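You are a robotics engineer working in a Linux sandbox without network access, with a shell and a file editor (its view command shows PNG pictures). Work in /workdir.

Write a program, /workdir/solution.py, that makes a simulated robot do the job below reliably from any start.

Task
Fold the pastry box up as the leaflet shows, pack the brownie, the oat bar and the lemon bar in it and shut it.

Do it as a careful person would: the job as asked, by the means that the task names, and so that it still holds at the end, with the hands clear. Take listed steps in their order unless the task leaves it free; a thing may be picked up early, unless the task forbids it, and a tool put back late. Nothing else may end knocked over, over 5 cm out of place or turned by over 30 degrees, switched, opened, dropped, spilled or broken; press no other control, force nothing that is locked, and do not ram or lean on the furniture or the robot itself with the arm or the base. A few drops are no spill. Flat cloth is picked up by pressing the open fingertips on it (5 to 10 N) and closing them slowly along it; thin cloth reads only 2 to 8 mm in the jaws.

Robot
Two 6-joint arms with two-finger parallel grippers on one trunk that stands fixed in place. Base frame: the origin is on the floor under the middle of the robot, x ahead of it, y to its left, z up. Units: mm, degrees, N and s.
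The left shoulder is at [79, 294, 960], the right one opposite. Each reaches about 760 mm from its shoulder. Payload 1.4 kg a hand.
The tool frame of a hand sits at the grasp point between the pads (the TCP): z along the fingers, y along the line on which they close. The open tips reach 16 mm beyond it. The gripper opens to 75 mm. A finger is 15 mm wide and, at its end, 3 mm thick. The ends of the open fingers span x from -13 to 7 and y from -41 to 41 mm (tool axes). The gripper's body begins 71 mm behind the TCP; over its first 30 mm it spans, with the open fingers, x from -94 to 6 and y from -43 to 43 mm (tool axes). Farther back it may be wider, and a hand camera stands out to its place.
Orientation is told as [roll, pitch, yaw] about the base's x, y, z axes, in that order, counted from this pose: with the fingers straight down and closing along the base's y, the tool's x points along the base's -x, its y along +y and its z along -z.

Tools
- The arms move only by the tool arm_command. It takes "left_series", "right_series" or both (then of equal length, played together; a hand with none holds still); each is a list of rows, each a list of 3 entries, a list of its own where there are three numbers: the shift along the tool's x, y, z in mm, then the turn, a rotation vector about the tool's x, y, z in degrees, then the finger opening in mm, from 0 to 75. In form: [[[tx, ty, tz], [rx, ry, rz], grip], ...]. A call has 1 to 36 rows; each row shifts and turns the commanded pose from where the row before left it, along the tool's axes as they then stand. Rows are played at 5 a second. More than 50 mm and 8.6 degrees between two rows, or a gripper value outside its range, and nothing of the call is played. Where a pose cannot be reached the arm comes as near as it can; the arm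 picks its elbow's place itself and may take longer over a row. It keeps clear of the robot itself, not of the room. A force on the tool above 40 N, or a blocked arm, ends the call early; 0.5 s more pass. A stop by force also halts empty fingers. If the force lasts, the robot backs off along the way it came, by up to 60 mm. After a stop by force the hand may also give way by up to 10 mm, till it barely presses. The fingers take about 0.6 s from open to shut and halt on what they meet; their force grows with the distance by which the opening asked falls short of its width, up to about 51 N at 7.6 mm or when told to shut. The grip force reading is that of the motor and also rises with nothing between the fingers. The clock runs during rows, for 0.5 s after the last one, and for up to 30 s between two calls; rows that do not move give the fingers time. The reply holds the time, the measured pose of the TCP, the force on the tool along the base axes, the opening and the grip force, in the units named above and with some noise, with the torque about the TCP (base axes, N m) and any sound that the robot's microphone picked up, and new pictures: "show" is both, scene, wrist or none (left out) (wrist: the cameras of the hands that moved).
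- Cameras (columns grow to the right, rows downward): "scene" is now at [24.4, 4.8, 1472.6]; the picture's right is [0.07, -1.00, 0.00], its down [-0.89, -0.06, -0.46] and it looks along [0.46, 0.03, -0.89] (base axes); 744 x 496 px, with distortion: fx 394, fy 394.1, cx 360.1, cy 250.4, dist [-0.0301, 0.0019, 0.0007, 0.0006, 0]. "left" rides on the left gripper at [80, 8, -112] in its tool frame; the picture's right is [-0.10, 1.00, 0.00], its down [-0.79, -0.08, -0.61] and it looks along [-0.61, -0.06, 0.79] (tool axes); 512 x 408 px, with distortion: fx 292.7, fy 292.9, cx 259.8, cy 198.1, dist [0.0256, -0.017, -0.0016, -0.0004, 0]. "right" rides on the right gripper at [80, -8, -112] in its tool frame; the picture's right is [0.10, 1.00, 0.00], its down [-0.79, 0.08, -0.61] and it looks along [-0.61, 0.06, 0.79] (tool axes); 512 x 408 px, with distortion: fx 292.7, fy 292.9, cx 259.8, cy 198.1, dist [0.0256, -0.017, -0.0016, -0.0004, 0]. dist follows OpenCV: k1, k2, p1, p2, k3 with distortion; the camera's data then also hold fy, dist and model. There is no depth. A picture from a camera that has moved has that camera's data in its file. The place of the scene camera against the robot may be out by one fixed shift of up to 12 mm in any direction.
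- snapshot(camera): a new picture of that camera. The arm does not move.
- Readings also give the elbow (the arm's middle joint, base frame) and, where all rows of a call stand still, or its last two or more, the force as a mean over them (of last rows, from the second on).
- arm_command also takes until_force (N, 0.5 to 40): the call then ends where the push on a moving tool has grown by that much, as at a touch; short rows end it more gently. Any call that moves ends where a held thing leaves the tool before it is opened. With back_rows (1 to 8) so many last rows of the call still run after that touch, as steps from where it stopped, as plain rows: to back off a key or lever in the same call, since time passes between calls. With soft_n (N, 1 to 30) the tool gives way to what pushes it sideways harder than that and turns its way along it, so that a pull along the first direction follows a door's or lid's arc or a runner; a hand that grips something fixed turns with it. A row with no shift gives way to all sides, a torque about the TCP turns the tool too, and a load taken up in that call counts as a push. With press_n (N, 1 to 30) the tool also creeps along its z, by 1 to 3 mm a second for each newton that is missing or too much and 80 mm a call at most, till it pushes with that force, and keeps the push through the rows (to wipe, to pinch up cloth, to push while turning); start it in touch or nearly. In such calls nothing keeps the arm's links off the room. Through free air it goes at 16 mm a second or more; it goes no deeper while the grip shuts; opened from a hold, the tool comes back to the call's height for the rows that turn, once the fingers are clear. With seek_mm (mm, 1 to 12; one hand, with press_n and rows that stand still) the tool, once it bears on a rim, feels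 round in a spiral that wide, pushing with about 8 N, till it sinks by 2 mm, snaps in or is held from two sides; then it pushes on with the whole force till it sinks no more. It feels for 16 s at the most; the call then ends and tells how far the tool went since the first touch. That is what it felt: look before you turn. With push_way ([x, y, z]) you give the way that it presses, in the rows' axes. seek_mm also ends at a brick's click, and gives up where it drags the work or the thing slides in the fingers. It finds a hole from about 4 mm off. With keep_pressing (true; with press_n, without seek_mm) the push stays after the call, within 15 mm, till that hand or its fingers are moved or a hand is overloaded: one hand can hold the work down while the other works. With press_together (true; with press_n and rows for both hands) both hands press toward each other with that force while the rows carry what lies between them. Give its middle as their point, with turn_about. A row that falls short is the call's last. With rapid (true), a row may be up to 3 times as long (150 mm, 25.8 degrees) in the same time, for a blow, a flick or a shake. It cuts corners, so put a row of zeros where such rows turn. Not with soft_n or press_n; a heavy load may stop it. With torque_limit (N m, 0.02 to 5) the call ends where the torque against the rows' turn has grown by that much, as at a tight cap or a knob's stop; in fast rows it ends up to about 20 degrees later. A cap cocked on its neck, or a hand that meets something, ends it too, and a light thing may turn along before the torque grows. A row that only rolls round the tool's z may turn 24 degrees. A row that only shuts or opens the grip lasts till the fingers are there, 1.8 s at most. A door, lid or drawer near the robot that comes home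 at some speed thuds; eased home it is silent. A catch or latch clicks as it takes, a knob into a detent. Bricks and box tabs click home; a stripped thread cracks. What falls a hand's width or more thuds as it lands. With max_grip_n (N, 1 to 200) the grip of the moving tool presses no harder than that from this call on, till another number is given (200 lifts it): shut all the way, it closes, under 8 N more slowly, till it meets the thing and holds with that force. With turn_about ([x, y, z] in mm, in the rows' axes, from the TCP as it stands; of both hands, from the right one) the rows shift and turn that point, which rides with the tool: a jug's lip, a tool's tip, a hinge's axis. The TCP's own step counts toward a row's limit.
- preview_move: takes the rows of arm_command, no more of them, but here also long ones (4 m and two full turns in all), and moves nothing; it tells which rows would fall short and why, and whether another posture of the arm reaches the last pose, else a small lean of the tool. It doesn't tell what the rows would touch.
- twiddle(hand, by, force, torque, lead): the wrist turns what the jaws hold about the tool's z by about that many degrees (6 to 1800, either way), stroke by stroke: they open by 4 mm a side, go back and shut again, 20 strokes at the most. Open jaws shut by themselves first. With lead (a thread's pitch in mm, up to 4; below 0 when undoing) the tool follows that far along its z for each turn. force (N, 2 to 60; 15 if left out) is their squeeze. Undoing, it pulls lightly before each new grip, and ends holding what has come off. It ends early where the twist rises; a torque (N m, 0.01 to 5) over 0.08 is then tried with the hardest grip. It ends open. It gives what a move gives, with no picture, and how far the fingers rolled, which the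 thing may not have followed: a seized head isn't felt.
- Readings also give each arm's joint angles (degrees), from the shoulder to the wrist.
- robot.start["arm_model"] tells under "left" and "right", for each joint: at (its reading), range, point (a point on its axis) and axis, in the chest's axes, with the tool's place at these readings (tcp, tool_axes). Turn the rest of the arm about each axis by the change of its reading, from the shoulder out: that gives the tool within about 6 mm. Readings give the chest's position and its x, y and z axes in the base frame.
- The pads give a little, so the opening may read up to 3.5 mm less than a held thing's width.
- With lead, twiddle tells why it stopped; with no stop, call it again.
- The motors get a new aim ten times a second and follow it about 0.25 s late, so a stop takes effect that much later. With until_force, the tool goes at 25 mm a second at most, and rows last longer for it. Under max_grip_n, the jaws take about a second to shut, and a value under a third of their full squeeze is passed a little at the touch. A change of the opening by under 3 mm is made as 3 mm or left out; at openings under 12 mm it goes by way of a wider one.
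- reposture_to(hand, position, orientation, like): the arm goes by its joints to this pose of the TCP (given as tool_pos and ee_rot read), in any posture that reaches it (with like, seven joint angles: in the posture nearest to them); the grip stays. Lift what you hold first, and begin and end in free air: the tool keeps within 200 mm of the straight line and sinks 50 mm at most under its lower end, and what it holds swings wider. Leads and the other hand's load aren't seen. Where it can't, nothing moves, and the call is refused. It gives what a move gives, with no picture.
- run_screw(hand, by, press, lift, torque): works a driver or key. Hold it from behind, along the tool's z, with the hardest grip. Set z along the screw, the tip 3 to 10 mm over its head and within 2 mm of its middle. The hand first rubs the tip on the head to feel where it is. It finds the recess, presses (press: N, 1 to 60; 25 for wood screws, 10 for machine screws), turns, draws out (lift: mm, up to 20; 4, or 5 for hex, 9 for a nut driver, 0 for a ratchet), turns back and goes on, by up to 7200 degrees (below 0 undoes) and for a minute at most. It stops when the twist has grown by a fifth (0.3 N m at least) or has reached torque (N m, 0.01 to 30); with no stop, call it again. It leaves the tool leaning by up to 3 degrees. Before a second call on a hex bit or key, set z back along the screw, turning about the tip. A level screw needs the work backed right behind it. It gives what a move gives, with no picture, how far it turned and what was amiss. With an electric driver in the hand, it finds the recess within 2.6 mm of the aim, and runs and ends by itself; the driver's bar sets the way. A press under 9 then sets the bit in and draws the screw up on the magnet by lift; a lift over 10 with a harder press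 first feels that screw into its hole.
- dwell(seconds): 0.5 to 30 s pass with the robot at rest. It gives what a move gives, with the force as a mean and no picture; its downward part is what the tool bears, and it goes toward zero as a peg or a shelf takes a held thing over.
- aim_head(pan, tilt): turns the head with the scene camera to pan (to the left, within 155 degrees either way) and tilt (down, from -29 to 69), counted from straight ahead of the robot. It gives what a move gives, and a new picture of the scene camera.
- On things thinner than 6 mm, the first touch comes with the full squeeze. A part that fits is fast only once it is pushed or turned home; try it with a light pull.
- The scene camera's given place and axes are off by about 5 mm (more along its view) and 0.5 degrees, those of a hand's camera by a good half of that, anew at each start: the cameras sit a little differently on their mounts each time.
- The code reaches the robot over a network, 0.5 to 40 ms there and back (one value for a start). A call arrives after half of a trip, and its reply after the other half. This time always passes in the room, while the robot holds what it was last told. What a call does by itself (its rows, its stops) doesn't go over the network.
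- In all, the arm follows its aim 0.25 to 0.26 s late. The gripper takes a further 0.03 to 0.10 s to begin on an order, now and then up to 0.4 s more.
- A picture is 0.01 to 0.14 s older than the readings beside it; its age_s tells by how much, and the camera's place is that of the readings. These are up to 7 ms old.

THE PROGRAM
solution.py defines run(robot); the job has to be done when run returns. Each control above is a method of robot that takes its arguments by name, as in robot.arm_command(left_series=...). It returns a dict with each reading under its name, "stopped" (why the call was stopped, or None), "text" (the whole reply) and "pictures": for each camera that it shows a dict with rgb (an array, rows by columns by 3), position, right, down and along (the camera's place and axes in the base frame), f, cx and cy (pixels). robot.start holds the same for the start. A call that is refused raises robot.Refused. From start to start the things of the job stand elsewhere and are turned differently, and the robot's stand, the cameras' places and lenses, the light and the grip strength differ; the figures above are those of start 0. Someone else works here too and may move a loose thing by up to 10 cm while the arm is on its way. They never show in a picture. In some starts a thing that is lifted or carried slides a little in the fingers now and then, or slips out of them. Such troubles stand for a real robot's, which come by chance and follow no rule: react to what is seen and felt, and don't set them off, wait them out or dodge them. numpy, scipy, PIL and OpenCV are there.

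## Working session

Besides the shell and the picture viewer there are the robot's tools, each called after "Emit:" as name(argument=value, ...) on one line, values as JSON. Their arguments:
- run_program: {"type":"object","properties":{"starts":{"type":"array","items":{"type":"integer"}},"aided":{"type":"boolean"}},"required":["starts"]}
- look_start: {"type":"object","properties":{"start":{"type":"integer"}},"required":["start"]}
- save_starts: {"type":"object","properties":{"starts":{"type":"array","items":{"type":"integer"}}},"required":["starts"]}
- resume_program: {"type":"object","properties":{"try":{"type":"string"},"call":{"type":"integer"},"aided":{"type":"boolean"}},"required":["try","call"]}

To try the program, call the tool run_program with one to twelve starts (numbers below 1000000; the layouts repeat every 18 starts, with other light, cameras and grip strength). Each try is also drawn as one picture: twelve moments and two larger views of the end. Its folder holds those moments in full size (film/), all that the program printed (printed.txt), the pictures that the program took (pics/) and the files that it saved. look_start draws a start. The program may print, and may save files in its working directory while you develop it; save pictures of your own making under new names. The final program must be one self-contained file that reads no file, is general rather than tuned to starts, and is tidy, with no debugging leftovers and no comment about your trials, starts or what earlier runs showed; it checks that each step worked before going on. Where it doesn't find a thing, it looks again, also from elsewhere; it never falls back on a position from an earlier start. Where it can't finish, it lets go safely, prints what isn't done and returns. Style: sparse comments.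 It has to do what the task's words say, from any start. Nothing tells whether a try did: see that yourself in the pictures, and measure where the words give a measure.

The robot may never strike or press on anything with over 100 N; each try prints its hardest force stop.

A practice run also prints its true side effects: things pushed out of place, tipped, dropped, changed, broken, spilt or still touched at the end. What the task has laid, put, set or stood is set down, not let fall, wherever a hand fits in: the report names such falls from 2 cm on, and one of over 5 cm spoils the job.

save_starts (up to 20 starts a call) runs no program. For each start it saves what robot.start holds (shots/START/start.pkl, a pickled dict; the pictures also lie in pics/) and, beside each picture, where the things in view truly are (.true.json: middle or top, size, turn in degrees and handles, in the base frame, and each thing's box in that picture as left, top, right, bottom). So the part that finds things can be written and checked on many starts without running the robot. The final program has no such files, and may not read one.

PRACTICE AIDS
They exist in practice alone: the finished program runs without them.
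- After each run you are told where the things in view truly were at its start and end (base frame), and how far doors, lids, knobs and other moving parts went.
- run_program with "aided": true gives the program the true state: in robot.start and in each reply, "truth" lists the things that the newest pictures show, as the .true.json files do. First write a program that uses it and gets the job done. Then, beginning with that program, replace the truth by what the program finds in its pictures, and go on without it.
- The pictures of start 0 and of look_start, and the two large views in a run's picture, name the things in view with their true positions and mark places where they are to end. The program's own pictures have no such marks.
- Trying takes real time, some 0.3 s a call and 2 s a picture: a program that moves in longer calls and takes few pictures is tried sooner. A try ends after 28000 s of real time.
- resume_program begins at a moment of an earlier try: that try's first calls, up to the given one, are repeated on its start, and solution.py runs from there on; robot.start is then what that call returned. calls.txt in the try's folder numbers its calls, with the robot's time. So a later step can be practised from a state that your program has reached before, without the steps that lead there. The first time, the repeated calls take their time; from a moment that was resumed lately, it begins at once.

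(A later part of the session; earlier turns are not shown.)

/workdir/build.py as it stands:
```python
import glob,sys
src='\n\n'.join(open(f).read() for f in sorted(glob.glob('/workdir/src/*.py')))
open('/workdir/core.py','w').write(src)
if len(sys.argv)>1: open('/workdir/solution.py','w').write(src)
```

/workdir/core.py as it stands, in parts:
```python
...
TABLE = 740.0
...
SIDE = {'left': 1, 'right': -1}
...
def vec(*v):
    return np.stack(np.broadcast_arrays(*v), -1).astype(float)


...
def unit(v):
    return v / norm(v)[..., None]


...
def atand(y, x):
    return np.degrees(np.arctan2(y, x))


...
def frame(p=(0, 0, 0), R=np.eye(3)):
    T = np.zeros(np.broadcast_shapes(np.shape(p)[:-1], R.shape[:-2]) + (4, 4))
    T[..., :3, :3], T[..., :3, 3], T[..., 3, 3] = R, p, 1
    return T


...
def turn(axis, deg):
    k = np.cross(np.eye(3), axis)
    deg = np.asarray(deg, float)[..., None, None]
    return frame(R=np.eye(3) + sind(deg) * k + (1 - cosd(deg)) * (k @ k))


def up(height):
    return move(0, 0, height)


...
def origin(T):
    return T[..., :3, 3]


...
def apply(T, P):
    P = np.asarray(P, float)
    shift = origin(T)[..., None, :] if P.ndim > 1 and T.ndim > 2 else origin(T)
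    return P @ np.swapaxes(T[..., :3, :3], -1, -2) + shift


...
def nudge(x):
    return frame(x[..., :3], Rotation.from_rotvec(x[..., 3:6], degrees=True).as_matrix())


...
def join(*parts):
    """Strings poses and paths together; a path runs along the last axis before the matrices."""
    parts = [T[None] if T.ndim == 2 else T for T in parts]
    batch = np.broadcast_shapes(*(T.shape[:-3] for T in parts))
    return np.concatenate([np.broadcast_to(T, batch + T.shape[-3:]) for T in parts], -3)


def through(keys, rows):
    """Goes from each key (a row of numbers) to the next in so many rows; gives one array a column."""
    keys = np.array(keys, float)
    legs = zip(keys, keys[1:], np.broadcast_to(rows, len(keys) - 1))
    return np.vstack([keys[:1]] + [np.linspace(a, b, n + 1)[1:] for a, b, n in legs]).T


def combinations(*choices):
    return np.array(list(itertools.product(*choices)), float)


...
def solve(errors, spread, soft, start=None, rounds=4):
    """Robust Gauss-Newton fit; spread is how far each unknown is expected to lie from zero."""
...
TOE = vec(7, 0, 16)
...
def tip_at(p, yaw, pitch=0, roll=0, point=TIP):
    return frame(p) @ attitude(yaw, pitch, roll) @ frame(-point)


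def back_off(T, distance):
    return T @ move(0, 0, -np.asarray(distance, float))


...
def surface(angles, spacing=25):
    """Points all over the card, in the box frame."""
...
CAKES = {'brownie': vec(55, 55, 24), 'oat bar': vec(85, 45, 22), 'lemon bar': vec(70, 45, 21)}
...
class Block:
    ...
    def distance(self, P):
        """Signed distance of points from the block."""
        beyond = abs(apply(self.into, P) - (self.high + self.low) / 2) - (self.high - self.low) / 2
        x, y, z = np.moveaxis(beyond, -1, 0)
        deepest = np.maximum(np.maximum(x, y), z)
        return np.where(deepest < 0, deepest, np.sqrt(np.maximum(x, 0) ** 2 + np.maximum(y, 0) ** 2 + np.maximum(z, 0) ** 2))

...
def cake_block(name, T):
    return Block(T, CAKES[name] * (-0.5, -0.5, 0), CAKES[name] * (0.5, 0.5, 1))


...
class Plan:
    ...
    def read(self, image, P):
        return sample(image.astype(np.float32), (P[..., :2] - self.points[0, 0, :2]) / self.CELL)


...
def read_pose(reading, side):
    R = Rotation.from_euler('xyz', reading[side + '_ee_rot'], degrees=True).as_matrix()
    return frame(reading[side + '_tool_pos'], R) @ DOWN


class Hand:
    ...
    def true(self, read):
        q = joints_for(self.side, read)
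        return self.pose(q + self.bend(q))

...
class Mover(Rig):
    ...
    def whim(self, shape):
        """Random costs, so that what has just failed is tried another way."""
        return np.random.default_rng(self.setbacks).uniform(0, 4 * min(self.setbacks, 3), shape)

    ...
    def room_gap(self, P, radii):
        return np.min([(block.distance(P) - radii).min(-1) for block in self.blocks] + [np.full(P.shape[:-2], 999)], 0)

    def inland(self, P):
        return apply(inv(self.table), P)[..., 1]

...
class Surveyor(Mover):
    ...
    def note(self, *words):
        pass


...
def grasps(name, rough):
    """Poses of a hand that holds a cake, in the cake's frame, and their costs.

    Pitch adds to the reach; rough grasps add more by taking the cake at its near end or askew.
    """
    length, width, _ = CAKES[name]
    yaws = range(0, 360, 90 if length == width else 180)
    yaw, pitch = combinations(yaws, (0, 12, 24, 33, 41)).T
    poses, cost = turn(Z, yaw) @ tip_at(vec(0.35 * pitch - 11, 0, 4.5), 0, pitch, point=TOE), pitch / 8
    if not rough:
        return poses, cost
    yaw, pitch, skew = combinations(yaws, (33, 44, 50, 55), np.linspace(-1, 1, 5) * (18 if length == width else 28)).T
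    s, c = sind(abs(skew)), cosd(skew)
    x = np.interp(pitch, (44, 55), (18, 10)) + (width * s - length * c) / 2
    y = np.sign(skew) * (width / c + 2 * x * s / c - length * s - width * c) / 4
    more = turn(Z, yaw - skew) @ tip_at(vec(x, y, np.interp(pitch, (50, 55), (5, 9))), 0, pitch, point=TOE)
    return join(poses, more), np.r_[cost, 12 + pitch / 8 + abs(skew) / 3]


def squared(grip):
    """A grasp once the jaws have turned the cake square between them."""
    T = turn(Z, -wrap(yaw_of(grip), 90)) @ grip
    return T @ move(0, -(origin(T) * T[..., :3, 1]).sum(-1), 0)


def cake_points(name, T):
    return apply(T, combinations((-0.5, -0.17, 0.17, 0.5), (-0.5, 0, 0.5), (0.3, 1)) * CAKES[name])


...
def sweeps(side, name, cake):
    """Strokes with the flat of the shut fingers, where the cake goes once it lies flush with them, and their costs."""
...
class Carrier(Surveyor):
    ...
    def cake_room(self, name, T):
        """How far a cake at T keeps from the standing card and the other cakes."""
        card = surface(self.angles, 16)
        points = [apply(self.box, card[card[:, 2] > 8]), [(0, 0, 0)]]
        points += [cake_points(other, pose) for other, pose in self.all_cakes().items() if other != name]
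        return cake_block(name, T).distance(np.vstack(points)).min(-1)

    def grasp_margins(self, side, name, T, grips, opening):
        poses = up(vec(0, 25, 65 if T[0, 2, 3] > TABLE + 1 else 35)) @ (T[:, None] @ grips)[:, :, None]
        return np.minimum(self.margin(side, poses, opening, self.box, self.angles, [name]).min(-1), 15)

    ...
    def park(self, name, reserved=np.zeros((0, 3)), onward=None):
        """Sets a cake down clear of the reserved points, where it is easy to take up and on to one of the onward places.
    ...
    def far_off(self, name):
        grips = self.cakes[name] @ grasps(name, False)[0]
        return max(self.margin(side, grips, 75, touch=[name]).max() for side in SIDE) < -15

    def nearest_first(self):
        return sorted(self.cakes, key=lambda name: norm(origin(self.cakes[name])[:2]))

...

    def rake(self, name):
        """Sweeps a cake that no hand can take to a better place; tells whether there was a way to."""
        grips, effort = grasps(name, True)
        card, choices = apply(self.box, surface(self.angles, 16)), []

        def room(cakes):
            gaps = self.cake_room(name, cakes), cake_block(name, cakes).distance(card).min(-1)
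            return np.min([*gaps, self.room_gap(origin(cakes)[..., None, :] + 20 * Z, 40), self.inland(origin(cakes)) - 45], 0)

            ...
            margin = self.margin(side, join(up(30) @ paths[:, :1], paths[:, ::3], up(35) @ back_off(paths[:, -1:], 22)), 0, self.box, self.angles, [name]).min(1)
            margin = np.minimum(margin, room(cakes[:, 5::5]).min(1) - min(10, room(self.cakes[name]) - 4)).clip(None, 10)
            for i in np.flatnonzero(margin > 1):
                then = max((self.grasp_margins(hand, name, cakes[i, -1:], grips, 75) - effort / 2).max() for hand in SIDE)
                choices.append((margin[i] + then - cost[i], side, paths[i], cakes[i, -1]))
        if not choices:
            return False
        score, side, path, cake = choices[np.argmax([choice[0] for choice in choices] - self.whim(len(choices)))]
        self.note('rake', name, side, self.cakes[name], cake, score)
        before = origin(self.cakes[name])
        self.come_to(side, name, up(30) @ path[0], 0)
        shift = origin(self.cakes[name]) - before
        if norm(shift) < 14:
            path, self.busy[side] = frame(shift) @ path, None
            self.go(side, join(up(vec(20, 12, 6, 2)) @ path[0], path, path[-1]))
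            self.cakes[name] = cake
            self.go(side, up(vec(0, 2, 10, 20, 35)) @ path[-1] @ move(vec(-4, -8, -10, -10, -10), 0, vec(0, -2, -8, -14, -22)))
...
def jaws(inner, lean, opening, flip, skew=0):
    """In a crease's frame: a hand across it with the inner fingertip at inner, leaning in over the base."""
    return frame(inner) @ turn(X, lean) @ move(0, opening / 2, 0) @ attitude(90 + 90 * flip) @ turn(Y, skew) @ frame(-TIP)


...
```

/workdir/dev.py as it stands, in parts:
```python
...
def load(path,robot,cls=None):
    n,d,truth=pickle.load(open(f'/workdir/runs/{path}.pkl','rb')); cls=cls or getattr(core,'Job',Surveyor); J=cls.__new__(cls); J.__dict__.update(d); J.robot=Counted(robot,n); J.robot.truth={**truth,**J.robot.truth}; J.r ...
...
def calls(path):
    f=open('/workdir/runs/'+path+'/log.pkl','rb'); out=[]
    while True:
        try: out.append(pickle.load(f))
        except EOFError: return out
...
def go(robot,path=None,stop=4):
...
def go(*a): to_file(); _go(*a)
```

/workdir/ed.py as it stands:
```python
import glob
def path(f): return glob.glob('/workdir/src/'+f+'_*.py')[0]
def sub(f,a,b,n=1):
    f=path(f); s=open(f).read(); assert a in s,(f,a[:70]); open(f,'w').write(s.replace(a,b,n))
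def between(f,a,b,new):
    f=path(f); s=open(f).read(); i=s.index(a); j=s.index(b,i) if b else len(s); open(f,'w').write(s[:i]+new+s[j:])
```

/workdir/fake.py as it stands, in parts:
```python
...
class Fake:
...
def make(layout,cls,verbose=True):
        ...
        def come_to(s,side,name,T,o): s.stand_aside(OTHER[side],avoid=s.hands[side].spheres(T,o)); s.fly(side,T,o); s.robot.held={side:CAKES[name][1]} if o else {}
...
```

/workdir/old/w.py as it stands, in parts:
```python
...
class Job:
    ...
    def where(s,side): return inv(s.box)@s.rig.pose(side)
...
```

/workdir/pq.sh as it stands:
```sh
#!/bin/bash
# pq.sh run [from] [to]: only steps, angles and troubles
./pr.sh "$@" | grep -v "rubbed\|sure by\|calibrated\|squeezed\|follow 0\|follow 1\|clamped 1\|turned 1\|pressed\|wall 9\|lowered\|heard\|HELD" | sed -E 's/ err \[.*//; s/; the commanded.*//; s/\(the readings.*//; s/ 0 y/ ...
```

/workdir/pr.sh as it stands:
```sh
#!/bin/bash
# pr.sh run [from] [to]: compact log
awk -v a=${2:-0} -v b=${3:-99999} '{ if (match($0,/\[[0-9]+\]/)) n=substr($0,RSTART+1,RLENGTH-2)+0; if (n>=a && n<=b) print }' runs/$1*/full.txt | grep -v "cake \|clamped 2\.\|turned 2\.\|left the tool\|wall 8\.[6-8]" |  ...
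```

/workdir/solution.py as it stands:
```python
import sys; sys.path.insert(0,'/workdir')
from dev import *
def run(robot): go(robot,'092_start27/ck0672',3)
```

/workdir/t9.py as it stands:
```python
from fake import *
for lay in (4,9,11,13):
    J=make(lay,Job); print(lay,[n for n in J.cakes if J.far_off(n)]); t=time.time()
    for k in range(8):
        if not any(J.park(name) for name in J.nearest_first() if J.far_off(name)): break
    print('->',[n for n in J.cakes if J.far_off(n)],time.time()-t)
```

```bash
cd /workdir && cat > e1.py <<'E'
from ed import *
between('h',"    def rake(self, name):","        self.note('rake'",'''    def strokes(self, name, cake):
        """The strokes that can be made at a cake there, best first: score, hand, path and where the cake goes."""
        grips, effort = grasps(name, True)
        card, found = apply(self.box, surface(self.angles, 16)), []

        def room(cakes):
            gaps = self.cake_room(name, cakes), cake_block(name, cakes).distance(card).min(-1)
            return np.min([*gaps, self.room_gap(origin(cakes)[..., None, :] + 20 * Z, 40), self.inland(origin(cakes)) - 45], 0)

        for side in SIDE:
            paths, cakes, cost = sweeps(side, name, cake)
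            poses = join(up(30) @ paths[:, :1], paths[:, ::3], up(35) @ back_off(paths[:, -1:], 22))
            margin = self.margin(side, poses, 0, self.box, self.angles, [name]).min(1).clip(None, 10) - cost / 1000
            for i in np.flatnonzero((margin > 1) & (cost < 30)):
                if room(cakes[i, 5::5]).min() > min(10, room(cake) - 4):
                    then = max((self.grasp_margins(hand, name, cakes[i, -1:], grips, 75) - effort / 2).max() for hand in SIDE)
                    found.append((margin[i] + then - cost[i], side, paths[i], cakes[i, -1]))
        return sorted(found, key=lambda stroke: -stroke[0])

    def rake(self, name):
        """Sweeps a cake that no hand can take to a better place; tells whether there was a way to."""
        strokes = self.strokes(name, self.cakes[name])[:10]
        if not strokes:
            return False
        scores = [stroke[0] for stroke in strokes]
        if scores[0] < -5:  # it takes a second stroke
            scores = [max([then[0] for then in self.strokes(name, cake)] + [score - 20]) for score, _, _, cake in strokes]
        score, side, path, cake = strokes[np.argmax(scores - self.whim(len(scores)))]
''')
sub('h',".min(1).clip(None, 10) - cost / 1000",".min(1).clip(None, 10)")
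E
python3 e1.py && python3 build.py && python3 t9.py
```

```text
4 ['lemon bar']
  carry oat bar left (585.0 28.0 0 y-85.0) (594.2 -170.1 0 y-44.8) [-28.9   0.    5. ] 50.0
  rake lemon bar right (698.0 66.0 0 y-113.0) (619.9 85.6 0 y-40.2) 11.5
-> [] 3.431607723236084
9 ['lemon bar']
  carry oat bar left (572.0 9.0 0 y-74.0) (134.2 509.8 0 y-12.6) [3.3 0.  4.5] 41.0
  rake lemon bar right (681.0 84.0 0 y59.0) (659.6 97.8 0 y21.7) 9.8
  carry lemon bar left (659.6 97.8 0 y21.7) (627.3 88.7 0 y-12.6) [-17.   0.   5.] 44.0
-> [] 11.372643232345581
11 ['oat bar', 'lemon bar']
  carry oat bar left (645.0 -12.0 0 y-67.0) (639.1 88.0 0 y-16.8) [-28.9   0.    5. ] 50.0
  carry oat bar left (639.1 88.0 0 y-16.8) (512.4 -162.7 0 y-46.8) [3.3 0.  4.5] 41.0
  rake lemon bar left (715.0 154.0 0 y72.0) (677.5 169.3 0 y108.4) -36.6
  rake lemon bar left (677.5 169.3 0 y108.4) (627.5 172.1 0 y124.0) -0.2
   !! limit left -2.3 [ 30.   91.8  27.7  16.7 144.3 -48.5]
-> [] 9.13233757019043
13 ['brownie', 'lemon bar']
  carry lemon bar left (611.0 -128.0 0 y114.0) (618.5 -130.7 0 y165.3) [25. -0.  9.] 55.0
  carry oat bar right (534.0 -65.0 0 y26.0) (517.2 -233.0 0 y15.3) [-6.8  0.   4.5] 12.0
  rake brownie right (712.0 -9.0 0 y-95.0) (698.8 -25.5 0 y-70.9) 11.3
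  carry brownie right (698.8 -25.5 0 y-70.9) (634.9 -11.8 0 y-74.7) [ -0.  -13.9   5. ] 50.0
-> [] 6.8656370639801025
```

```bash
cd /workdir && cat > solution.py <<'E'
import sys; sys.path.insert(0,'/workdir')
from dev import *
def run(robot): go(robot,None,4)
E
cp -r src bak/src094
```

```text
(no output)
```

Emit:
run_program(starts=[29,33,36,43], aided=true)

```text
start 29: the program ran to its end; ended at 291 s after 105 calls; force stops 0; side effects: none; picture: runs/094_start29/film.png
truly, at the start (base frame, mm): pastry box middle [326.0, 161.0, 741.0], turned 47.0 degrees; brownie middle [556.0, -71.0, 752.0], turned -90.0 degrees; pastry box inside top [325.0, 162.0, 743.0], turned 47.0 degrees; oat bar middle [645.0, -12.0, 751.0], turned -67.0 degrees; lemon bar middle [715.0, 154.0, 750.0], turned 72.0 degrees; pastry box left front ear middle [335.0, -10.0, 741.0], turned to -0.0 degrees (shut 90.0, open 0.0); pastry box right side middle [407.0, 248.0, 741.0], turned to 0.0 degrees (shut 90.0, open 0.0); pastry box back wall middle [235.0, 245.0, 741.0], turned to -0.0 degrees (shut 90.0, open 0.0); pastry box right back ear middle [317.0, 331.0, 741.0], turned to 0.0 degrees (shut 90.0, open 0.0); pastry box left side middle [245.0, 73.0, 741.0], turned to 0.0 degrees (shut 90.0, open 0.0); pastry box wall top middle [440.0, 55.0, 741.0], turned to -0.0 degrees (shut 90.0, open 0.0); pastry box inner wall middle [462.0, 35.0, 741.0], turned to -0.0 degrees (shut 90.0, open 0.0); pastry box front wall middle [417.0, 76.0, 741.0], turned to -0.0 degrees (shut 90.0, open 0.0); pastry box right front ear middle [497.0, 165.0, 741.0], turned to -0.0 degrees (shut 90.0, open 0.0); pastry box lid middle [147.0, 326.0, 741.0], turned to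 0.0 degrees (shut 90.0, open 0.0); pastry box right lid wing middle [219.0, 408.0, 741.0], turned to 0.0 degrees (shut 90.0, open 0.0)
truly, at the end (base frame, mm): pastry box middle [326.0, 161.0, 741.0], turned 47.0 degrees; brownie middle [556.0, -71.0, 752.0], turned -90.0 degrees; pastry box inside top [325.0, 162.0, 743.0], turned 47.0 degrees; oat bar middle [501.0, -134.0, 751.0], turned -74.0 degrees; lemon bar middle [682.0, 260.0, 750.0], turned 51.0 degrees; takeaway cup middle [824.0, 209.0, 796.0], turned -45.0 degrees; lid middle [825.0, 210.0, 856.0], turned -45.0 degrees; pastry box right front ear middle [497.0, 165.0, 741.0], turned to -0.0 degrees (shut 90.0, open 0.0); takeaway cup middle [909.0, 124.0, 796.0], turned 35.0 degrees; lid middle [908.0, 125.0, 856.0], turned 35.0 degrees; pastry box left front ear middle [335.0, -10.0, 741.0], turned to -0.0 degrees (shut 90.0, open 0.0); pastry box inner wall middle [462.0, 35.0, 741.0], turned to -0.0 degrees (shut 90.0, open 0.0); pastry box wall top middle [440.0, 55.0, 741.0], turned to -0.0 degrees (shut 90.0, open 0.0); pastry box right side middle [407.0, 248.0, 741.0], turned to 0.0 degrees (shut 90.0, open 0.0); takeaway cup middle [983.0, 198.0, 796.0], turned 75.0 degrees; box leaflet middle [538.0, 452.0, 873.0], turned -40.0 degrees
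truly, parts that move: pastry box left front ear turns from 90 (shut) to 0 (open) degrees: -0 at the start, -0 to -0 on the way, -0 at the end; pastry box right side turns from 90 (shut) to 0 (open) degrees: 0 at the start, 0 to 0 on the way, 0 at the end; pastry box back wall turns from 90 (shut) to 0 (open) degrees: -0 at the start, -0 to -0 on the way, -0 at the end; pastry box right back ear turns from 90 (shut) to 0 (open) degrees: 0 at the start, 0 to 0 on the way, 0 at the end; pastry box left side turns from 90 (shut) to 0 (open) degrees: 0 at the start, 0 to 0 on the way, 0 at the end; pastry box wall top turns from 90 (shut) to 0 (open) degrees: -0 at the start, -0 to -0 on the way, -0 at the end; pastry box inner wall turns from 90 (shut) to 0 (open) degrees: -0 at the start, -0 to -0 on the way, -0 at the end; pastry box front wall turns from 90 (shut) to 0 (open) degrees: -0 at the start, -0 to -0 on the way, -0 at the end

start 33: the program ran to its end; ended at 1679 s after 737 calls; force stops 1, the hardest at 43 N; side effects: none; picture: runs/094_start33/film.png
truly, at the start (base frame, mm): pastry box middle [378.0, -87.0, 741.0], turned 9.0 degrees; brownie middle [605.0, -350.0, 752.0], turned 143.0 degrees; pastry box inside top [378.0, -85.0, 743.0], turned 9.0 degrees; oat bar middle [506.0, -350.0, 751.0], turned 73.0 degrees; lemon bar middle [573.0, -503.0, 750.0], turned -17.0 degrees; pastry box left back ear middle [242.0, 17.0, 741.0], turned to 0.0 degrees (shut 90.0, open 0.0); pastry box left side middle [261.0, -105.0, 741.0], turned to -0.0 degrees (shut 90.0, open 0.0); pastry box back wall middle [360.0, 36.0, 741.0], turned to -0.0 degrees (shut 90.0, open 0.0); pastry box left front ear middle [279.0, -226.0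, 741.0], turned to -0.0 degrees (shut 90.0, open 0.0); pastry box inner wall middle [406.0, -270.0, 741.0], turned to -0.0 degrees (shut 90.0, open 0.0); pastry box wall top middle [402.0, -240.0, 741.0], turned to -0.0 degrees (shut 90.0, open 0.0); pastry box front wall middle [397.0, -210.0, 741.0], turned to -0.0 degrees (shut 90.0, open 0.0); pastry box left lid wing middle [234.0, 141.0, 741.0], turned to 0.0 degrees (shut 90.0, open 0.0); pastry box lid middle [342.0, 154.0, 741.0], turned to 0.0 degrees (shut 90.0, open 0.0); pastry box right back ear middle [478.0, 52.0, 741.0], turned to 0.0 degrees (shut 90.0, open 0.0); pastry box right side middle [496.0, -69.0, 741.0], turned to 0.0 degrees (shut 90.0, open 0.0)
truly, at the end (base frame, mm): pastry box wall top middle [409.0, -157.0, 797.0], turned to 85.6 degrees (shut 90.0, open 0.0); pastry box lid flap middle [411.0, -149.0, 788.0], turned to 90.6 degrees (shut 90.0, open 0.0); pastry box front wall middle [409.0, -160.0, 769.0], turned to 89.5 degrees (shut 90.0, open 0.0); pastry box inner wall middle [410.0, -153.0, 770.0], turned to 93.7 degrees (shut 90.0, open 0.0); pastry box lid middle [427.0, -57.0, 804.0], turned to 88.0 degrees (shut 90.0, open 0.0); pastry box right lid wing middle [513.0, -78.0, 782.0], turned to 88.1 degrees (shut 90.0, open 0.0); pastry box right side middle [516.0, -81.0, 769.0], turned to 89.6 degrees (shut 90.0, open 0.0); pastry box back wall middle [444.0, 31.0, 769.0], turned to 87.4 degrees (shut 90.0, open 0.0); box leaflet middle [770.0, -58.0, 873.0], turned -79.0 degrees; lid middle [781.0, -385.0, 856.0], turned -90.0 degrees; takeaway cup middle [780.0, -385.0, 796.0], turned -90.0 degrees
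truly, parts that move: pastry box left back ear turns from 90 (shut) to 0 (open) degrees: 0 at the start, -29.1 to 145.9 on the way, 86.5 at the end; pastry box left side turns from 90 (shut) to 0 (open) degrees: -0 at the start, -0 to 148.4 on the way, 89.6 at the end; pastry box back wall turns from 90 (shut) to 0 (open) degrees: -0 at the start, -2.9 to 90.4 on the way, 87.4 at the end; pastry box left front ear turns from 90 (shut) to 0 (open) degrees: -0 at the start, -28.7 to 151.7 on the way, 89.6 at the end; pastry box inner wall turns from 90 (shut) to 0 (open) degrees: -0 at the start, -0 to 135.1 on the way, 93.7 at the end; pastry box wall top turns from 90 (shut) to 0 (open) degrees: -0 at the start, -2.7 to 86.9 on the way, 85.6 at the end; pastry box front wall turns from 90 (shut) to 0 (open) degrees: -0 at the start, -0.2 to 90.6 on the way, 89.5 at the end; pastry box left lid wing turns from 90 (shut) to 0 (open) degrees: 0 at the start, 0 to 153.6 on the way, 90.5 at the end

start 36: the program ran to its end; ended at 2135 s after 929 calls; force stops 0; side effects: none; picture: runs/094_start36/film.png
truly, at the start (base frame, mm): pastry box middle [336.0, 138.0, 741.0], turned 28.0 degrees; brownie middle [632.0, -76.0, 752.0], turned -35.0 degrees; pastry box inside top [336.0, 139.0, 743.0], turned 28.0 degrees; oat bar middle [499.0, -116.0, 751.0], turned -102.0 degrees; lemon bar middle [603.0, 98.0, 750.0], turned 63.0 degrees; pastry box left side middle [231.0, 82.0, 741.0], turned to 0.0 degrees (shut 90.0, open 0.0); pastry box back wall middle [279.0, 248.0, 741.0], turned to -0.0 degrees (shut 90.0, open 0.0); pastry box left back ear middle [174.0, 191.0, 741.0], turned to 0.0 degrees (shut 90.0, open 0.0); pastry box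 right side middle [442.0, 193.0, 741.0], turned to 0.0 degrees (shut 90.0, open 0.0); pastry box front wall middle [394.0, 27.0, 741.0], turned to -0.0 degrees (shut 90.0, open 0.0); pastry box left front ear middle [288.0, -26.0, 741.0], turned to -0.0 degrees (shut 90.0, open 0.0); pastry box right back ear middle [385.0, 301.0, 741.0], turned to 0.0 degrees (shut 90.0, open 0.0); pastry box wall top middle [408.0, 0.0, 741.0], turned to -0.0 degrees (shut 90.0, open 0.0); pastry box right front ear middle [499.0, 84.0, 741.0], turned to -0.0 degrees (shut 90.0, open 0.0); pastry box inner wall middle [422.0, -27.0, 741.0], turned to -0.0 degrees (shut 90.0, open 0.0); pastry box lid middle [224.0, 353.0, 741.0], turned to 0.0 degrees (shut 90.0, open 0.0)
truly, at the end (base frame, mm): pastry box wall top middle [374.0, -94.0, 797.0], turned to 88.4 degrees (shut 90.0, open 0.0); pastry box lid flap middle [375.0, -86.0, 782.0], turned to 89.6 degrees (shut 90.0, open 0.0); pastry box front wall middle [374.0, -98.0, 769.0], turned to 89.5 degrees (shut 90.0, open 0.0); pastry box lid middle [385.0, 6.0, 801.0], turned to 89.7 degrees (shut 90.0, open 0.0); pastry box right side middle [476.0, -12.0, 769.0], turned to 89.5 degrees (shut 90.0, open 0.0); pastry box left lid wing middle [299.0, 11.0, 779.0], turned to 92.0 degrees (shut 90.0, open 0.0); pastry box back wall middle [395.0, 96.0, 769.0], turned to 87.5 degrees (shut 90.0, open 0.0); box leaflet middle [572.0, 465.0, 873.0], turned -46.0 degrees
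truly, parts that move: pastry box left side turns from 90 (shut) to 0 (open) degrees: 0 at the start, 0 to 148.8 on the way, 89.5 at the end; pastry box back wall turns from 90 (shut) to 0 (open) degrees: -0 at the start, -2.6 to 90.4 on the way, 87.5 at the end; pastry box left back ear turns from 90 (shut) to 0 (open) degrees: 0 at the start, -30.6 to 151.9 on the way, 90 at the end; pastry box right side turns from 90 (shut) to 0 (open) degrees: 0 at the start, 0 to 149.8 on the way, 89.5 at the end; pastry box front wall turns from 90 (shut) to 0 (open) degrees: -0 at the start, -0.2 to 90.5 on the way, 89.5 at the end; pastry box left front ear turns from 90 (shut) to 0 (open) degrees: -0 at the start, -30.1 to 151.5 on the way, 89.6 at the end; pastry box right back ear turns from 90 (shut) to 0 (open) degrees: 0 at the start, -35.2 to 151.7 on the way, 90 at the end; pastry box wall top turns from 90 (shut) to 0 (open) degrees: -0 at the start, -2.5 to 90 on the way, 88.4 at the end

start 43: the program ran to its end; ended at 1569 s after 675 calls; force stops 0; side effects: none; picture: runs/094_start43/film.png
truly, at the start (base frame, mm): pastry box middle [448.0, -140.0, 741.0], turned -19.0 degrees; brownie middle [516.0, -426.0, 752.0], turned 151.0 degrees; pastry box inside top [448.0, -138.0, 743.0], turned -19.0 degrees; oat bar middle [296.0, -421.0, 751.0], turned 109.0 degrees; lemon bar middle [653.0, -423.0, 750.0], turned 103.0 degrees; pastry box inner wall middle [388.0, -315.0, 741.0], turned to -0.0 degrees (shut 90.0, open 0.0); pastry box left side middle [335.0, -101.0, 741.0], turned to 0.0 degrees (shut 90.0, open 0.0); pastry box left front ear middle [296.0, -218.0, 741.0], turned to -0.0 degrees (shut 90.0, open 0.0);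 pastry box wall top middle [398.0, -287.0, 741.0], turned to -0.0 degrees (shut 90.0, open 0.0); pastry box left back ear middle [374.0, 15.0, 741.0], turned to 0.0 degrees (shut 90.0, open 0.0); pastry box front wall middle [408.0, -257.0, 741.0], turned to -0.0 degrees (shut 90.0, open 0.0); pastry box back wall middle [487.0, -22.0, 741.0], turned to -0.0 degrees (shut 90.0, open 0.0); pastry box left lid wing middle [424.0, 129.0, 741.0], turned to 0.0 degrees (shut 90.0, open 0.0); pastry box right front ear middle [521.0, -294.0, 741.0], turned to -0.0 degrees (shut 90.0, open 0.0); pastry box lid middle [526.0, 91.0, 741.0], turned to 0.0 degrees (shut 90.0, open 0.0); pastry box right side middle [560.0, -178.0, 741.0], turned to 0.0 degrees (shut 90.0, open 0.0)
truly, at the end (base frame, mm): pastry box wall top middle [471.0, -223.0, 797.0], turned to 87.7 degrees (shut 90.0, open 0.0); pastry box lid flap middle [474.0, -214.0, 789.0], turned to 90.8 degrees (shut 90.0, open 0.0); pastry box front wall middle [471.0, -226.0, 769.0], turned to 89.5 degrees (shut 90.0, open 0.0); pastry box lid middle [498.0, -125.0, 804.0], turned to 87.6 degrees (shut 90.0, open 0.0); pastry box right side middle [584.0, -156.0, 769.0], turned to 89.5 degrees (shut 90.0, open 0.0); pastry box back wall middle [521.0, -38.0, 769.0], turned to 87.4 degrees (shut 90.0, open 0.0); lid middle [781.0, -435.0, 856.0], turned -90.0 degrees; takeaway cup middle [780.0, -435.0, 796.0], turned -90.0 degrees; box leaflet middle [803.0, -112.0, 873.0], turned -99.0 degrees; lid middle [780.0, -554.0, 856.0], turned -10.0 degrees; takeaway cup middle [780.0, -555.0, 796.0], turned -10.0 degrees
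truly, parts that move: pastry box inner wall turns from 90 (shut) to 0 (open) degrees: -0 at the start, -0 to 131.9 on the way, 91.6 at the end; pastry box left side turns from 90 (shut) to 0 (open) degrees: 0 at the start, 0 to 148.5 on the way, 89.5 at the end; pastry box left front ear turns from 90 (shut) to 0 (open) degrees: -0 at the start, -29 to 151.9 on the way, 89.6 at the end; pastry box wall top turns from 90 (shut) to 0 (open) degrees: -0 at the start, -1.4 to 89 on the way, 87.7 at the end; pastry box left back ear turns from 90 (shut) to 0 (open) degrees: 0 at the start, -29.5 to 146.3 on the way, 89.4 at the end; pastry box front wall turns from 90 (shut) to 0 (open) degrees: -0 at the start, -0.1 to 90.5 on the way, 89.5 at the end; pastry box back wall turns from 90 (shut) to 0 (open) degrees: -0 at the start, -2.4 to 90.4 on the way, 87.4 at the end; pastry box left lid wing turns from 90 (shut) to 0 (open) degrees: 0 at the start, 0 to 157.5 on the way, 93.1 at the end
```

```bash
cd /workdir; ./pr.sh 094_start29 | grep -v calibrated; for s in 33 36 43; do echo == $s; ./pq.sh 094_start$s | grep "TROUBLE\|hold on\|closing\|DONE\|GAVE\|off:\|stopped\|rake\|gone\|Close\|seated"; done
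```

```text
[31] obs 207/235 err [-1.6 2.5 0.4]
[54] obs 207/235 err [-1.5 2.4 0.4]
[55] carry oat bar left (649.8 -12.2 0 y-64.9) (629.8 98.8 0 y-43.7) [-28.9 0. 5. ] 50.0
[57] close oat bar (644.3 -19.0 0 y-67.2) [-5.5 -6.7 0. ] 0.8 1.0 true [645. -12.] -67.0
[59] gripped 44.8 6.5
 [61] HELD left 6.1 0.8 q [ 13.2 53.6 86.1 -5.1 67.3 -19.9] dq [ 0.2 0.4 -0.1 0.3 -0.1 0. ] tip [615.7 112.6 764.4] chest 43 266.0 F [3.7, 0.5, -2.3]
[63] lowered 44.8
[65] carry oat bar left (629.8 98.8 0 y-43.7) (499.3 -141.7 0 y-73.7) [3.3 0. 4.5] 41.0
[68] close oat bar (624.7 98.4 0 y-44.7) [-5.1 -0.4 0. ] 0.9 1.0 true [625. 102.] -43.0
[70] gripped 44.8 5.0
[73] lowered 44.8
[75] rake lemon bar left (716.3 156.0 0 y71.9) (649.8 202.2 0 y119.6) -20.1
[78] close lemon bar (713.3 154.0 0 y71.2) [-2.9 -2. 0. ] 0.6 0.7 true [715. 154.] 72.0
[83] rake lemon bar left (724.2 194.4 0 y-108.3) (634.5 244.0 0 y-53.0) -41.7
[85] close lemon bar (720.4 191.5 0 y-106.7) [-3.8 -2.9 0. ] 0.7 0.8 true [721. 191.] 73.0
[90] rake lemon bar left (688.6 254.2 0 y31.0) (644.6 251.3 0 y41.8) 4.1
[92] close lemon bar (689.7 252.6 0 y51.9) [ 1.1 -1.6 0. ] 0.3 0.8 true [682. 260.] 51.0
[92] TROUBLE the lemon bar has been moved
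[94] obs 206/233 err [-2.6 1.4 0.4]
[94] rake lemon bar left (687.6 253.9 0 y30.7) (643.6 251.1 0 y41.8) 4.5
[96] close lemon bar (692.3 252.2 0 y51.7) [ 4.7 -1.7 0. ] 0.3 0.8 true [682. 260.] 51.0
[96] TROUBLE the lemon bar has been moved
[98] obs 206/233 err [-2.6 1.4 0.4]
[98] rake lemon bar left (688.3 254.2 0 y31.2) (644.4 251.3 0 y41.8) 4.4
[100] close lemon bar (688.2 256.9 0 y52.7) [-0.1 2.7 0. ] 0.3 0.8 true [682. 260.] 51.0
[100] TROUBLE the lemon bar has been moved
[102] obs 206/233 err [-2.6 1.4 0.4]
[102] rake lemon bar left (688.4 254.2 0 y31.2) (644.4 251.3 0 y41.8) 4.4
[104] close lemon bar (689.4 255.7 0 y52.7) [1. 1.4 0. ] 0.3 0.8 true [682. 260.] 51.0
[104] TROUBLE the lemon bar has been moved
GAVE UP enough
final {'front': 0, 'top': 0, 'inner': 0, 'back': 0, 'near side': 0, 'near front ear': 0, 'near back ear': 0, 'near wing': 0, 'far side': 0, 'far front ear': 0, 'far back 
== 33
 [461] stopped row 20 (right hand): the force on the tool passed its limit at 43 N 
[462] TROUBLE stopped in row 20 (right hand): the force on the tool passed its limit at 43 N 
 off: {'top': '90/80', 'inner': '90/99'}
[519] seated 2.3 12.4
 off: {'top': '90/81'}
 off: {'top': '90/78', 'inner': '90/101'}
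 off: {'top': '90/76', 'inner': '90/103'}
[590] seated 2.5 12.5
 off: {'top': '90/79', 'inner': '90/100'}
 off: {'top': '90/77', 'inner': '90/102'}
[649] seated 3.4 19.0
[680] gone brownie (374.3 -18.3 3 y-12.5) 0.3 0.8
[690] Close lid left [ 0. -1. -12.] 24.4
[699] hold on 0.3 0.2 {lid=54.9 flap=85.7} 321 329
[704] closing 81.4 2.0
[705] closing 85.7 2.6
[706] closing 90.0 2.4
[713] TROUBLE the lid did not stay
[714] Close lid left [ 0. -1. 0.] 24.1
[722] hold on 1.2 0.2 {lid=56.3 flap=90.0} 254 365
[727] closing 81.4 2.9
[728] closing 85.7 2.6
[729] closing 90.0 2.8
ALL DONE
== 36
 off: {'near side': '89/71'}
 off: {'near side': '89/71'}
 off: {'near side': '89/71'}
 off: {'near side': '89/71'}
 off: {'near side': '89/71'}
 off: {'near side': '89/71'}
[521] TROUBLE missed the near front ear
[718] seated 6.1 19.9
[773] seated 10.0 30.3
[834] seated 3.8 19.4
[862] seated 5.4 19.1
[906] Close lid left [ 0. -1. -48.] 24.5
[914] hold on 0.3 0.2 {lid=55.7 flap=86.1} 231 264
[919] closing 81.4 2.9
[920] closing 85.7 3.4
[921] closing 90.0 3.4
ALL DONE
== 43
 off: {'top': '90/80', 'inner': '90/99'}
[487] seated 4.5 17.0
 off: {'back': '37/90'}
 off: {'top': '90/78', 'inner': '90/101', 'flap': '0/-10'}
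[552] seated 4.4 16.9
 off: {'flap': '0/-10'}
 off: {'flap': '0/-10'}
 off: {'top': '90/81'}
[612] seated 5.2 21.7
[651] Close lid left [ 0. -1. -24.] 24.6
[660] hold on 0.5 0.3 {lid=54.6 flap=85.9} 259 275
[665] closing 81.4 3.5
[666] closing 85.7 3.1
[667] closing 90.0 3.6
ALL DONE
```

View /workdir/runs/094_start29/film.png

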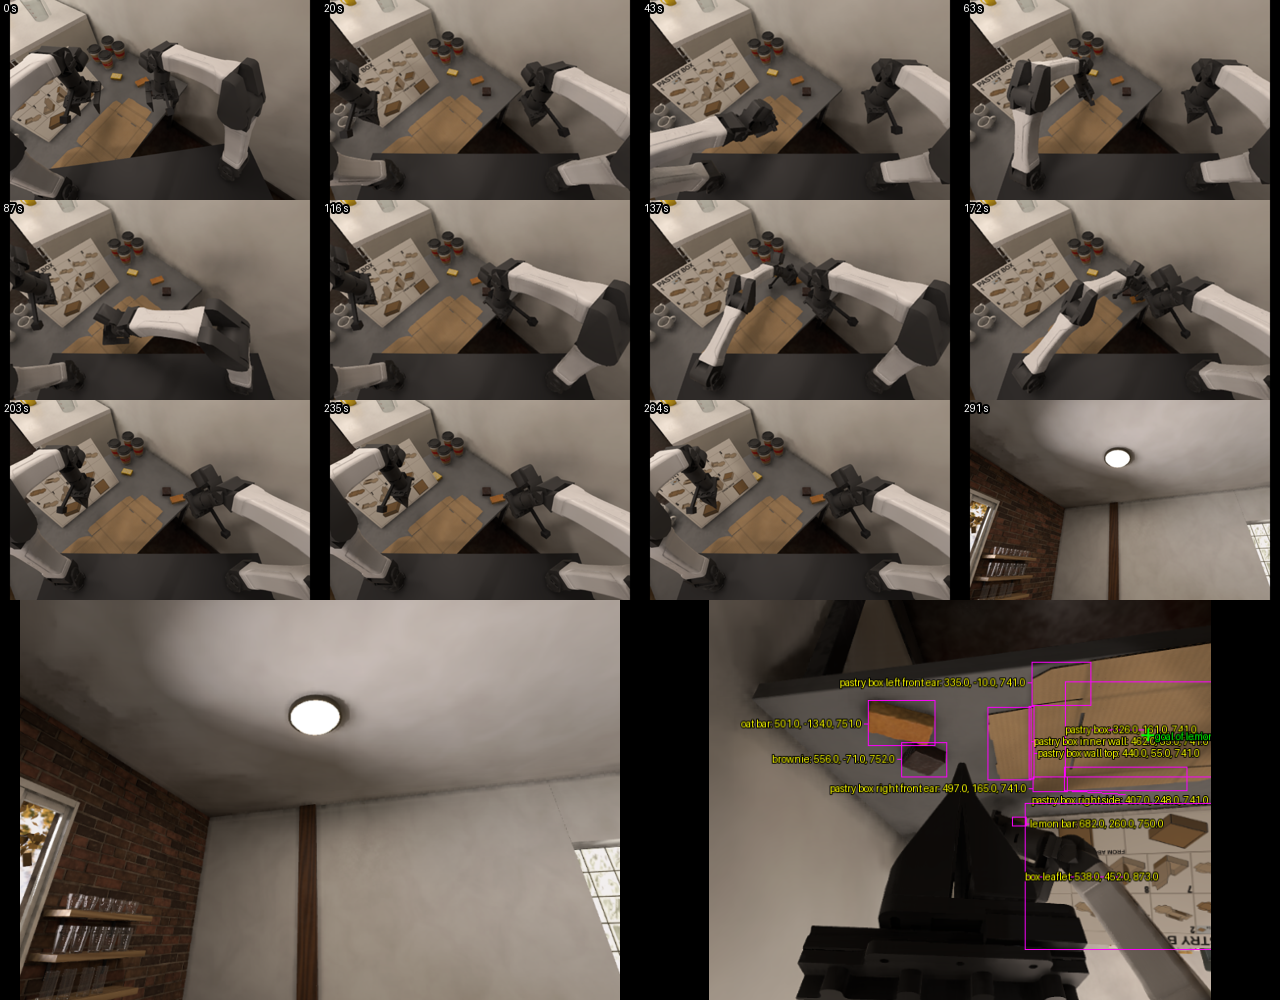

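```bash
cd /workdir && cat > t9.py <<'E'
from dev import *
def stroke(run,ck,n,side):
    d=pickle.load(open('runs/%s/%s.pkl'%(run,ck),'rb'))[1]; h=d['hands'][side]
    for c in calls(run):
        if c[0]==n:
            T=c[4][side]; out=[]
            for t,r,g in c[2][side+'_series']: T=T@nudge(np.r_[t,r]); out.append(T)
            P=h.true(np.array(out)); print(run,n,'end lag',apply(h.true(read_pose(c[3],side)),TOE)-apply(P[-1],TOE)); return P
data=[(stroke('092_start27','ck0630',633,'right'),(681.9,80.2,57.4),(674.9,112.6,41.6)),
      (stroke('094_start29','ck0075',79,'left'),(713.3,154,71.2),(720.4,191.5,73.3)),
      (stroke('094_start29','ck0083',86,'left'),(720.4,191.5,73.3),(682.5,259,51.7))]
pickle.dump(data,open('rakes.pkl','wb'))
for P,a,b in data:
    t=apply(P,TOE); print(len(P),t[4]-(a[0],a[1],740),t[-1]-(a[0],a[1],740),atand(P[4,1,2],P[4,0,2]),atand(P[-1,1,2],P[-1,0,2]))
def pushed(name,cake,paths,L=30,mu=0.8,sub=4):
    half=CAKES[name][:2]/2; rho2=(half@half)/3
    tips=apply(paths,TOE)[...,:2]; along=unit(paths[...,:2,2]); ahead=unit(paths[...,:2,0])
    c=np.array(cake[:2],float); a=np.radians(cake[2])
    t=np.linspace(0,len(paths)-1,sub*len(paths))
    f=lambda A:np.array([np.interp(t,np.arange(len(paths)),k) for k in A.T]).T
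    tips,along,ahead=f(tips),f(along),f(ahead)
    for i in range(1,len(t)):
      for it in range(2):
        R=np.array([[np.cos(a),-np.sin(a)],[np.sin(a),np.cos(a)]])
        cand=[]
        for s in (0,L):
            p=tips[i]-s*along[i]; q=R.T@(p-c); d=half-abs(q); k=d.argmin()
            if d[k]>0: cand.append((d[k],p,-np.sign(q[k])*R[:,k],s))
        for sx in (1,-1):
            for sy in (1,-1):
                p=c+R@(half*(sx,sy)); s=(tips[i]-p)@along[i]; d=(tips[i]-p)@ahead[i]
                if 0<s<L and 0<d<5: cand.append((d,p,ahead[i],s))
        if not cand: break
        d,p,n,s=max(cand,key=lambda x:x[0])
        v=(tips[i]-s*along[i])-(tips[i-1]-s*along[i-1]); tn=np.array([-n[1],n[0]])
        r=p-c; rp=np.array([-r[1],r[0]]); M=np.eye(2)+np.outer(rp,rp)/rho2
        F=np.linalg.solve(M,d*n+(v@tn)*tn*(it==0)); fn=max(F@n,1e-6); F=n+np.clip(F@tn/fn,-mu,mu)*tn
        F*=d/max((M@F)@n,0.3)
        c=c+F; a+=rp@F/rho2
    return np.r_[c,np.degrees(a)]
for L in (20,30,40,55):
    for mu in (0.2,0.4,0.6,0.9,1.3):
        print(L,mu,*[pushed('lemon bar',a,P[3:],L,mu)-b for P,a,b in data])
E
python3 t9.py
```

```text
092_start27 633 end lag [ 1.4 -0.3  0.7]
094_start29 79 end lag [0.9 0.3 0.5]
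094_start29 86 end lag [ 4.  -2.8  4.4]
21 [ 31.6 -39.5   7. ] [-2.7 -3.1  7. ] 21.33364661376284 21.333631143884357
21 [ 14.7 -49.3   6. ] [-39.6  21.2   6. ] -0.37885851965056405 29.621158709786176
21 [ 28.1 -51.9   6. ] [-43.9  40.3   6. ] -8.034883457842168 36.9651439253529
20 0.2 [ -2.9 -14.2 -21.1] [-20.3  15.1 -56.6] [  5.7  11.9 -11.9]
20 0.4 [ -0.6 -12.8 -19.2] [-17.3   7.7 -32.1] [ 17.8  -3.  -47.8]
20 0.6 [  0.7 -11.1 -16.8] [-17.3   7.9 -32.3] [ 17.3  -3.4 -48.7]
20 0.9 [  1.5  -9.9 -15.4] [-17.3   8.3 -33. ] [ 16.6  -3.8 -49.5]
20 1.3 [  1.5  -9.9 -15.3] [-17.4   8.5 -33.4] [ 16.2  -4.  -50.1]
30 0.2 [  3.  -11.6 -19.9] [-20.3  15.1 -56.6] [  5.7  11.9 -11.9]
30 0.4 [  3.5 -10.8 -18.9] [-17.3   7.7 -32.1] [ 17.8  -3.  -47.8]
30 0.6 [  3.5 -10.8 -18.9] [-17.3   7.9 -32.3] [ 17.3  -3.4 -48.7]
30 0.9 [  3.5 -10.8 -18.9] [-17.3   8.3 -33. ] [ 16.6  -3.8 -49.5]
30 1.3 [  3.5 -10.8 -18.9] [-17.4   8.5 -33.4] [ 16.2  -4.  -50.1]
40 0.2 [  3.  -11.6 -19.9] [-20.3  15.1 -56.6] [  5.7  11.9 -11.9]
40 0.4 [  3.5 -10.8 -18.9] [-17.3   7.7 -32.1] [ 17.8  -3.  -47.8]
40 0.6 [  3.5 -10.8 -18.9] [-17.3   7.9 -32.3] [ 17.3  -3.4 -48.7]
40 0.9 [  3.5 -10.8 -18.9] [-17.3   8.3 -33. ] [ 16.6  -3.8 -49.5]
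40 1.3 [  3.5 -10.8 -18.9] [-17.4   8.5 -33.4] [ 16.2  -4.  -50.1]
55 0.2 [  3.  -11.6 -19.9] [-20.3  15.1 -56.6] [  5.7  11.9 -11.9]
55 0.4 [  3.5 -10.8 -18.9] [-17.3   7.7 -32.1] [ 17.8  -3.  -47.8]
55 0.6 [  3.5 -10.8 -18.9] [-17.3   7.9 -32.3] [ 17.3  -3.4 -48.7]
55 0.9 [  3.5 -10.8 -18.9] [-17.3   8.3 -33. ] [ 16.6  -3.8 -49.5]
55 1.3 [  3.5 -10.8 -18.9] [-17.4   8.5 -33.4] [ 16.2  -4.  -50.1]
```

```bash
cd /workdir && cat > e1.py <<'E'
from ed import *
between('h',"    return join(poses, more), np.r_","def squared",'''    poses, cost = join(poses, more), np.r_[cost, 12 + pitch / 8 + abs(skew) / 3]
    if width < length < 72:
        yaw, pitch = combinations((90, 270), (44, 50, 55)).T
        more = turn(Z, yaw) @ tip_at(vec(np.interp(pitch, (44, 55), (20, 13)) - width / 2, 0, np.interp(pitch, (50, 55), (5, 9))), 0, pitch, point=TOE)
        poses, cost = join(poses, more), np.r_[cost, 17 + pitch / 8]
    return poses, cost


''')
sub('h',"rough grasps add more by taking the cake at its near end or askew.","rough grasps add more by taking the cake at its near end, askew or lengthwise.")
sub('h',"def cake_points(",'''def span(name, grip):
    return abs(squared(grip)[..., :3, 1]) @ CAKES[name]


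def way_in(name, grip):
    """A path to a grasp: from above, or along the table where the cake hardly fits between the jaws."""
    tight = span(name, grip)[..., None, None] > 65
    height, behind = np.where(tight, through([(35, 24), (6, 24), (0, 22), (0, 8), (0, 0)], (4, 2, 3, 4))[:, None],
                              through([(35, 0), (13, 0), (4, 0), (1, 0), (0, 0)], (4, 3, 3, 3))[:, None])[..., 0, :]
    return frame(height[..., None] * Z - behind[..., None] * unit(grip[..., None, :3, 0] * (-1, -1, 0))) @ grip[..., None, :, :]


def cake_points(''')
E
python3 - <<'E'
import re
s=open('/workdir/e1.py').read()
a=s.index("def way_in"); b=s.index("def cake_points(''')")
s=s[:a]+'''def way_in(name, grip, rows=(4, 3, 3, 3)):
    """A path to a grasp: from above, or along the table where the cake hardly fits between the jaws."""
    above, low, behind = through([(35, 35, 24), (13, 4, 24), (4, 0, 18), (1, 0, 7), (0, 0, 0)], rows)
    along = low[:, None] * Z + behind[:, None] * unit(grip[..., None, :3, 0] * (1, 1, 0))
    return frame(np.where(span(name, grip)[..., None, None] > 65, along, above[:, None] * Z)) @ grip[..., None, :, :]


'''+s[b:]
s+='''
between('h',"    def grasp_margins(","    def best_move",\'\'\'    def grasp_margins(self, side, name, T, grips, spare=75):
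        """For each place of a cake and each grasp, how much room the hand has with its jaws so much wider than the cake."""
        poses = T[:, None, None] @ way_in(name, grips, 1)[:, (0, 1, 4), :]
        if T[0, 2, 3] > TABLE + 1:
            poses = up(vec(30, 12, 0)) @ poses
        opening = np.minimum(span(name, grips) + spare, 75)[:, None]
        return np.minimum(self.margin(side, poses, opening, self.box, self.angles, [name]).min(-1), 15)

\'\'\')
s=open(path('h')).read()
s=s.replace("grips, 75)","grips)").replace("grip[None], 75)","grip[None])").replace("CAKES[name][1] + 12)","12)")
open(path('h'),'w').write(s)
sub('h',"self.come_to(side, name, up(35) @ planned, 75)","self.come_to(side, name, self.cakes[name] @ way_in(name, grip)[0], 75)")
sub('h',"self.go(side, up(vec(30, 24, 18, 13, 8, 4, 1, 0)) @ T)","self.go(side, self.cakes[name] @ way_in(name, grip))")
sub('h',"[0.88 * CAKES[name][1]] * 12","[span(name, grip) - 0.12 * CAKES[name][1]] * 12")
'''
open('/workdir/e1.py','w').write(s)
E
python3 e1.py && python3 build.py && cat > t9.py <<'E'
from fake import *
print(origin(way_in('lemon bar',grasps('lemon bar',True)[0][-1]))[::3], origin(way_in('lemon bar',grasps('lemon bar',True)[0][0]))[::3])
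for lay in (0,4,5,7,9,10,11,12,13,16):
    J=make(lay,Job); print(lay,[n for n in J.cakes if J.far_off(n)]); t=time.time()
    for k in range(8):
        if not any(J.park(name) for name in J.nearest_first() if J.far_off(name)): break
    print('->',[n for n in J.cakes if J.far_off(n)],time.time()-t)
E
python3 t9.py
```

```text
[[ 0.  42.6 58.9]
 [ 0.  42.6 35.7]
 [ 0.  38.6 25.2]
 [ 0.  29.3 23.9]
 [ 0.  20.9 23.9]] [[-4.   0.  55.5]
 [-4.   0.  39. ]
 [-4.   0.  27.5]
 [-4.   0.  22.5]
 [-4.   0.  20.8]]
0 ['lemon bar']
  carry lemon bar left (603.0 98.0 0 y63.0) (613.7 130.4 0 y132.5) [0.  2.5 5. ] 44.0
-> [] 1.2178573608398438
4 ['lemon bar']
  carry lemon bar left (698.0 66.0 0 y-113.0) (644.2 152.4 0 y-44.8) [-0.  -6.3  5. ] 50.0
-> [] 1.1261603832244873
5 ['lemon bar']
  carry lemon bar left (626.0 72.0 0 y83.0) (593.1 47.3 0 y14.3) [0.  2.5 5. ] 44.0
-> [] 0.9579169750213623
7 ['lemon bar']
  carry lemon bar right (653.0 -423.0 0 y103.0) (622.0 -395.0 0 y120.0) [0.  2.5 5. ] 44.0
-> [] 0.6365923881530762
9 ['lemon bar']
  carry lemon bar left (681.0 84.0 0 y59.0) (574.3 137.4 0 y137.4) [0.  6.3 5. ] 50.0
-> [] 1.2212021350860596
10 ['lemon bar']
  carry lemon bar right (646.0 17.0 0 y26.0) (596.8 -9.6 0 y43.7) [-17.   0.   5.] 44.0
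-> [] 0.7322962284088135
11 ['oat bar', 'lemon bar']
  carry oat bar left (645.0 -12.0 0 y-67.0) (639.1 88.0 0 y-16.8) [-28.9   0.    5. ] 50.0
  carry oat bar left (639.1 88.0 0 y-16.8) (512.4 -162.7 0 y-46.8) [3.3 0.  4.5] 41.0
  rake lemon bar left (715.0 154.0 0 y72.0) (677.5 169.3 0 y108.4) 5.0
  carry lemon bar left (677.5 169.3 0 y108.4) (641.2 155.8 0 y133.2) [0.  6.3 5. ] 50.0
-> [] 3.3361027240753174
12 ['lemon bar']
  carry lemon bar left (710.0 -9.0 0 y127.0) (485.1 -96.7 0 y103.5) [19.4 -1.2  9. ] 55.0
-> [] 1.5596446990966797
13 ['brownie', 'lemon bar']
  carry lemon bar right (611.0 -128.0 0 y114.0) (618.5 -130.7 0 y45.3) [0.  2.5 5. ] 44.0
  carry oat bar right (534.0 -65.0 0 y26.0) (517.2 -233.0 0 y15.3) [-6.8  0.   4.5] 12.0
  rake brownie right (712.0 -9.0 0 y-95.0) (698.8 -25.5 0 y-70.9) 11.3
  carry brownie right (698.8 -25.5 0 y-70.9) (634.9 -11.8 0 y-74.7) [ -0.  -13.9   5. ] 50.0
-> [] 7.130385398864746
16 ['lemon bar']
  carry lemon bar right (674.0 -67.0 0 y155.0) (650.6 -123.3 0 y-165.6) [15.7 -1.6  5. ] 50.0
-> [] 0.9126033782958984
```

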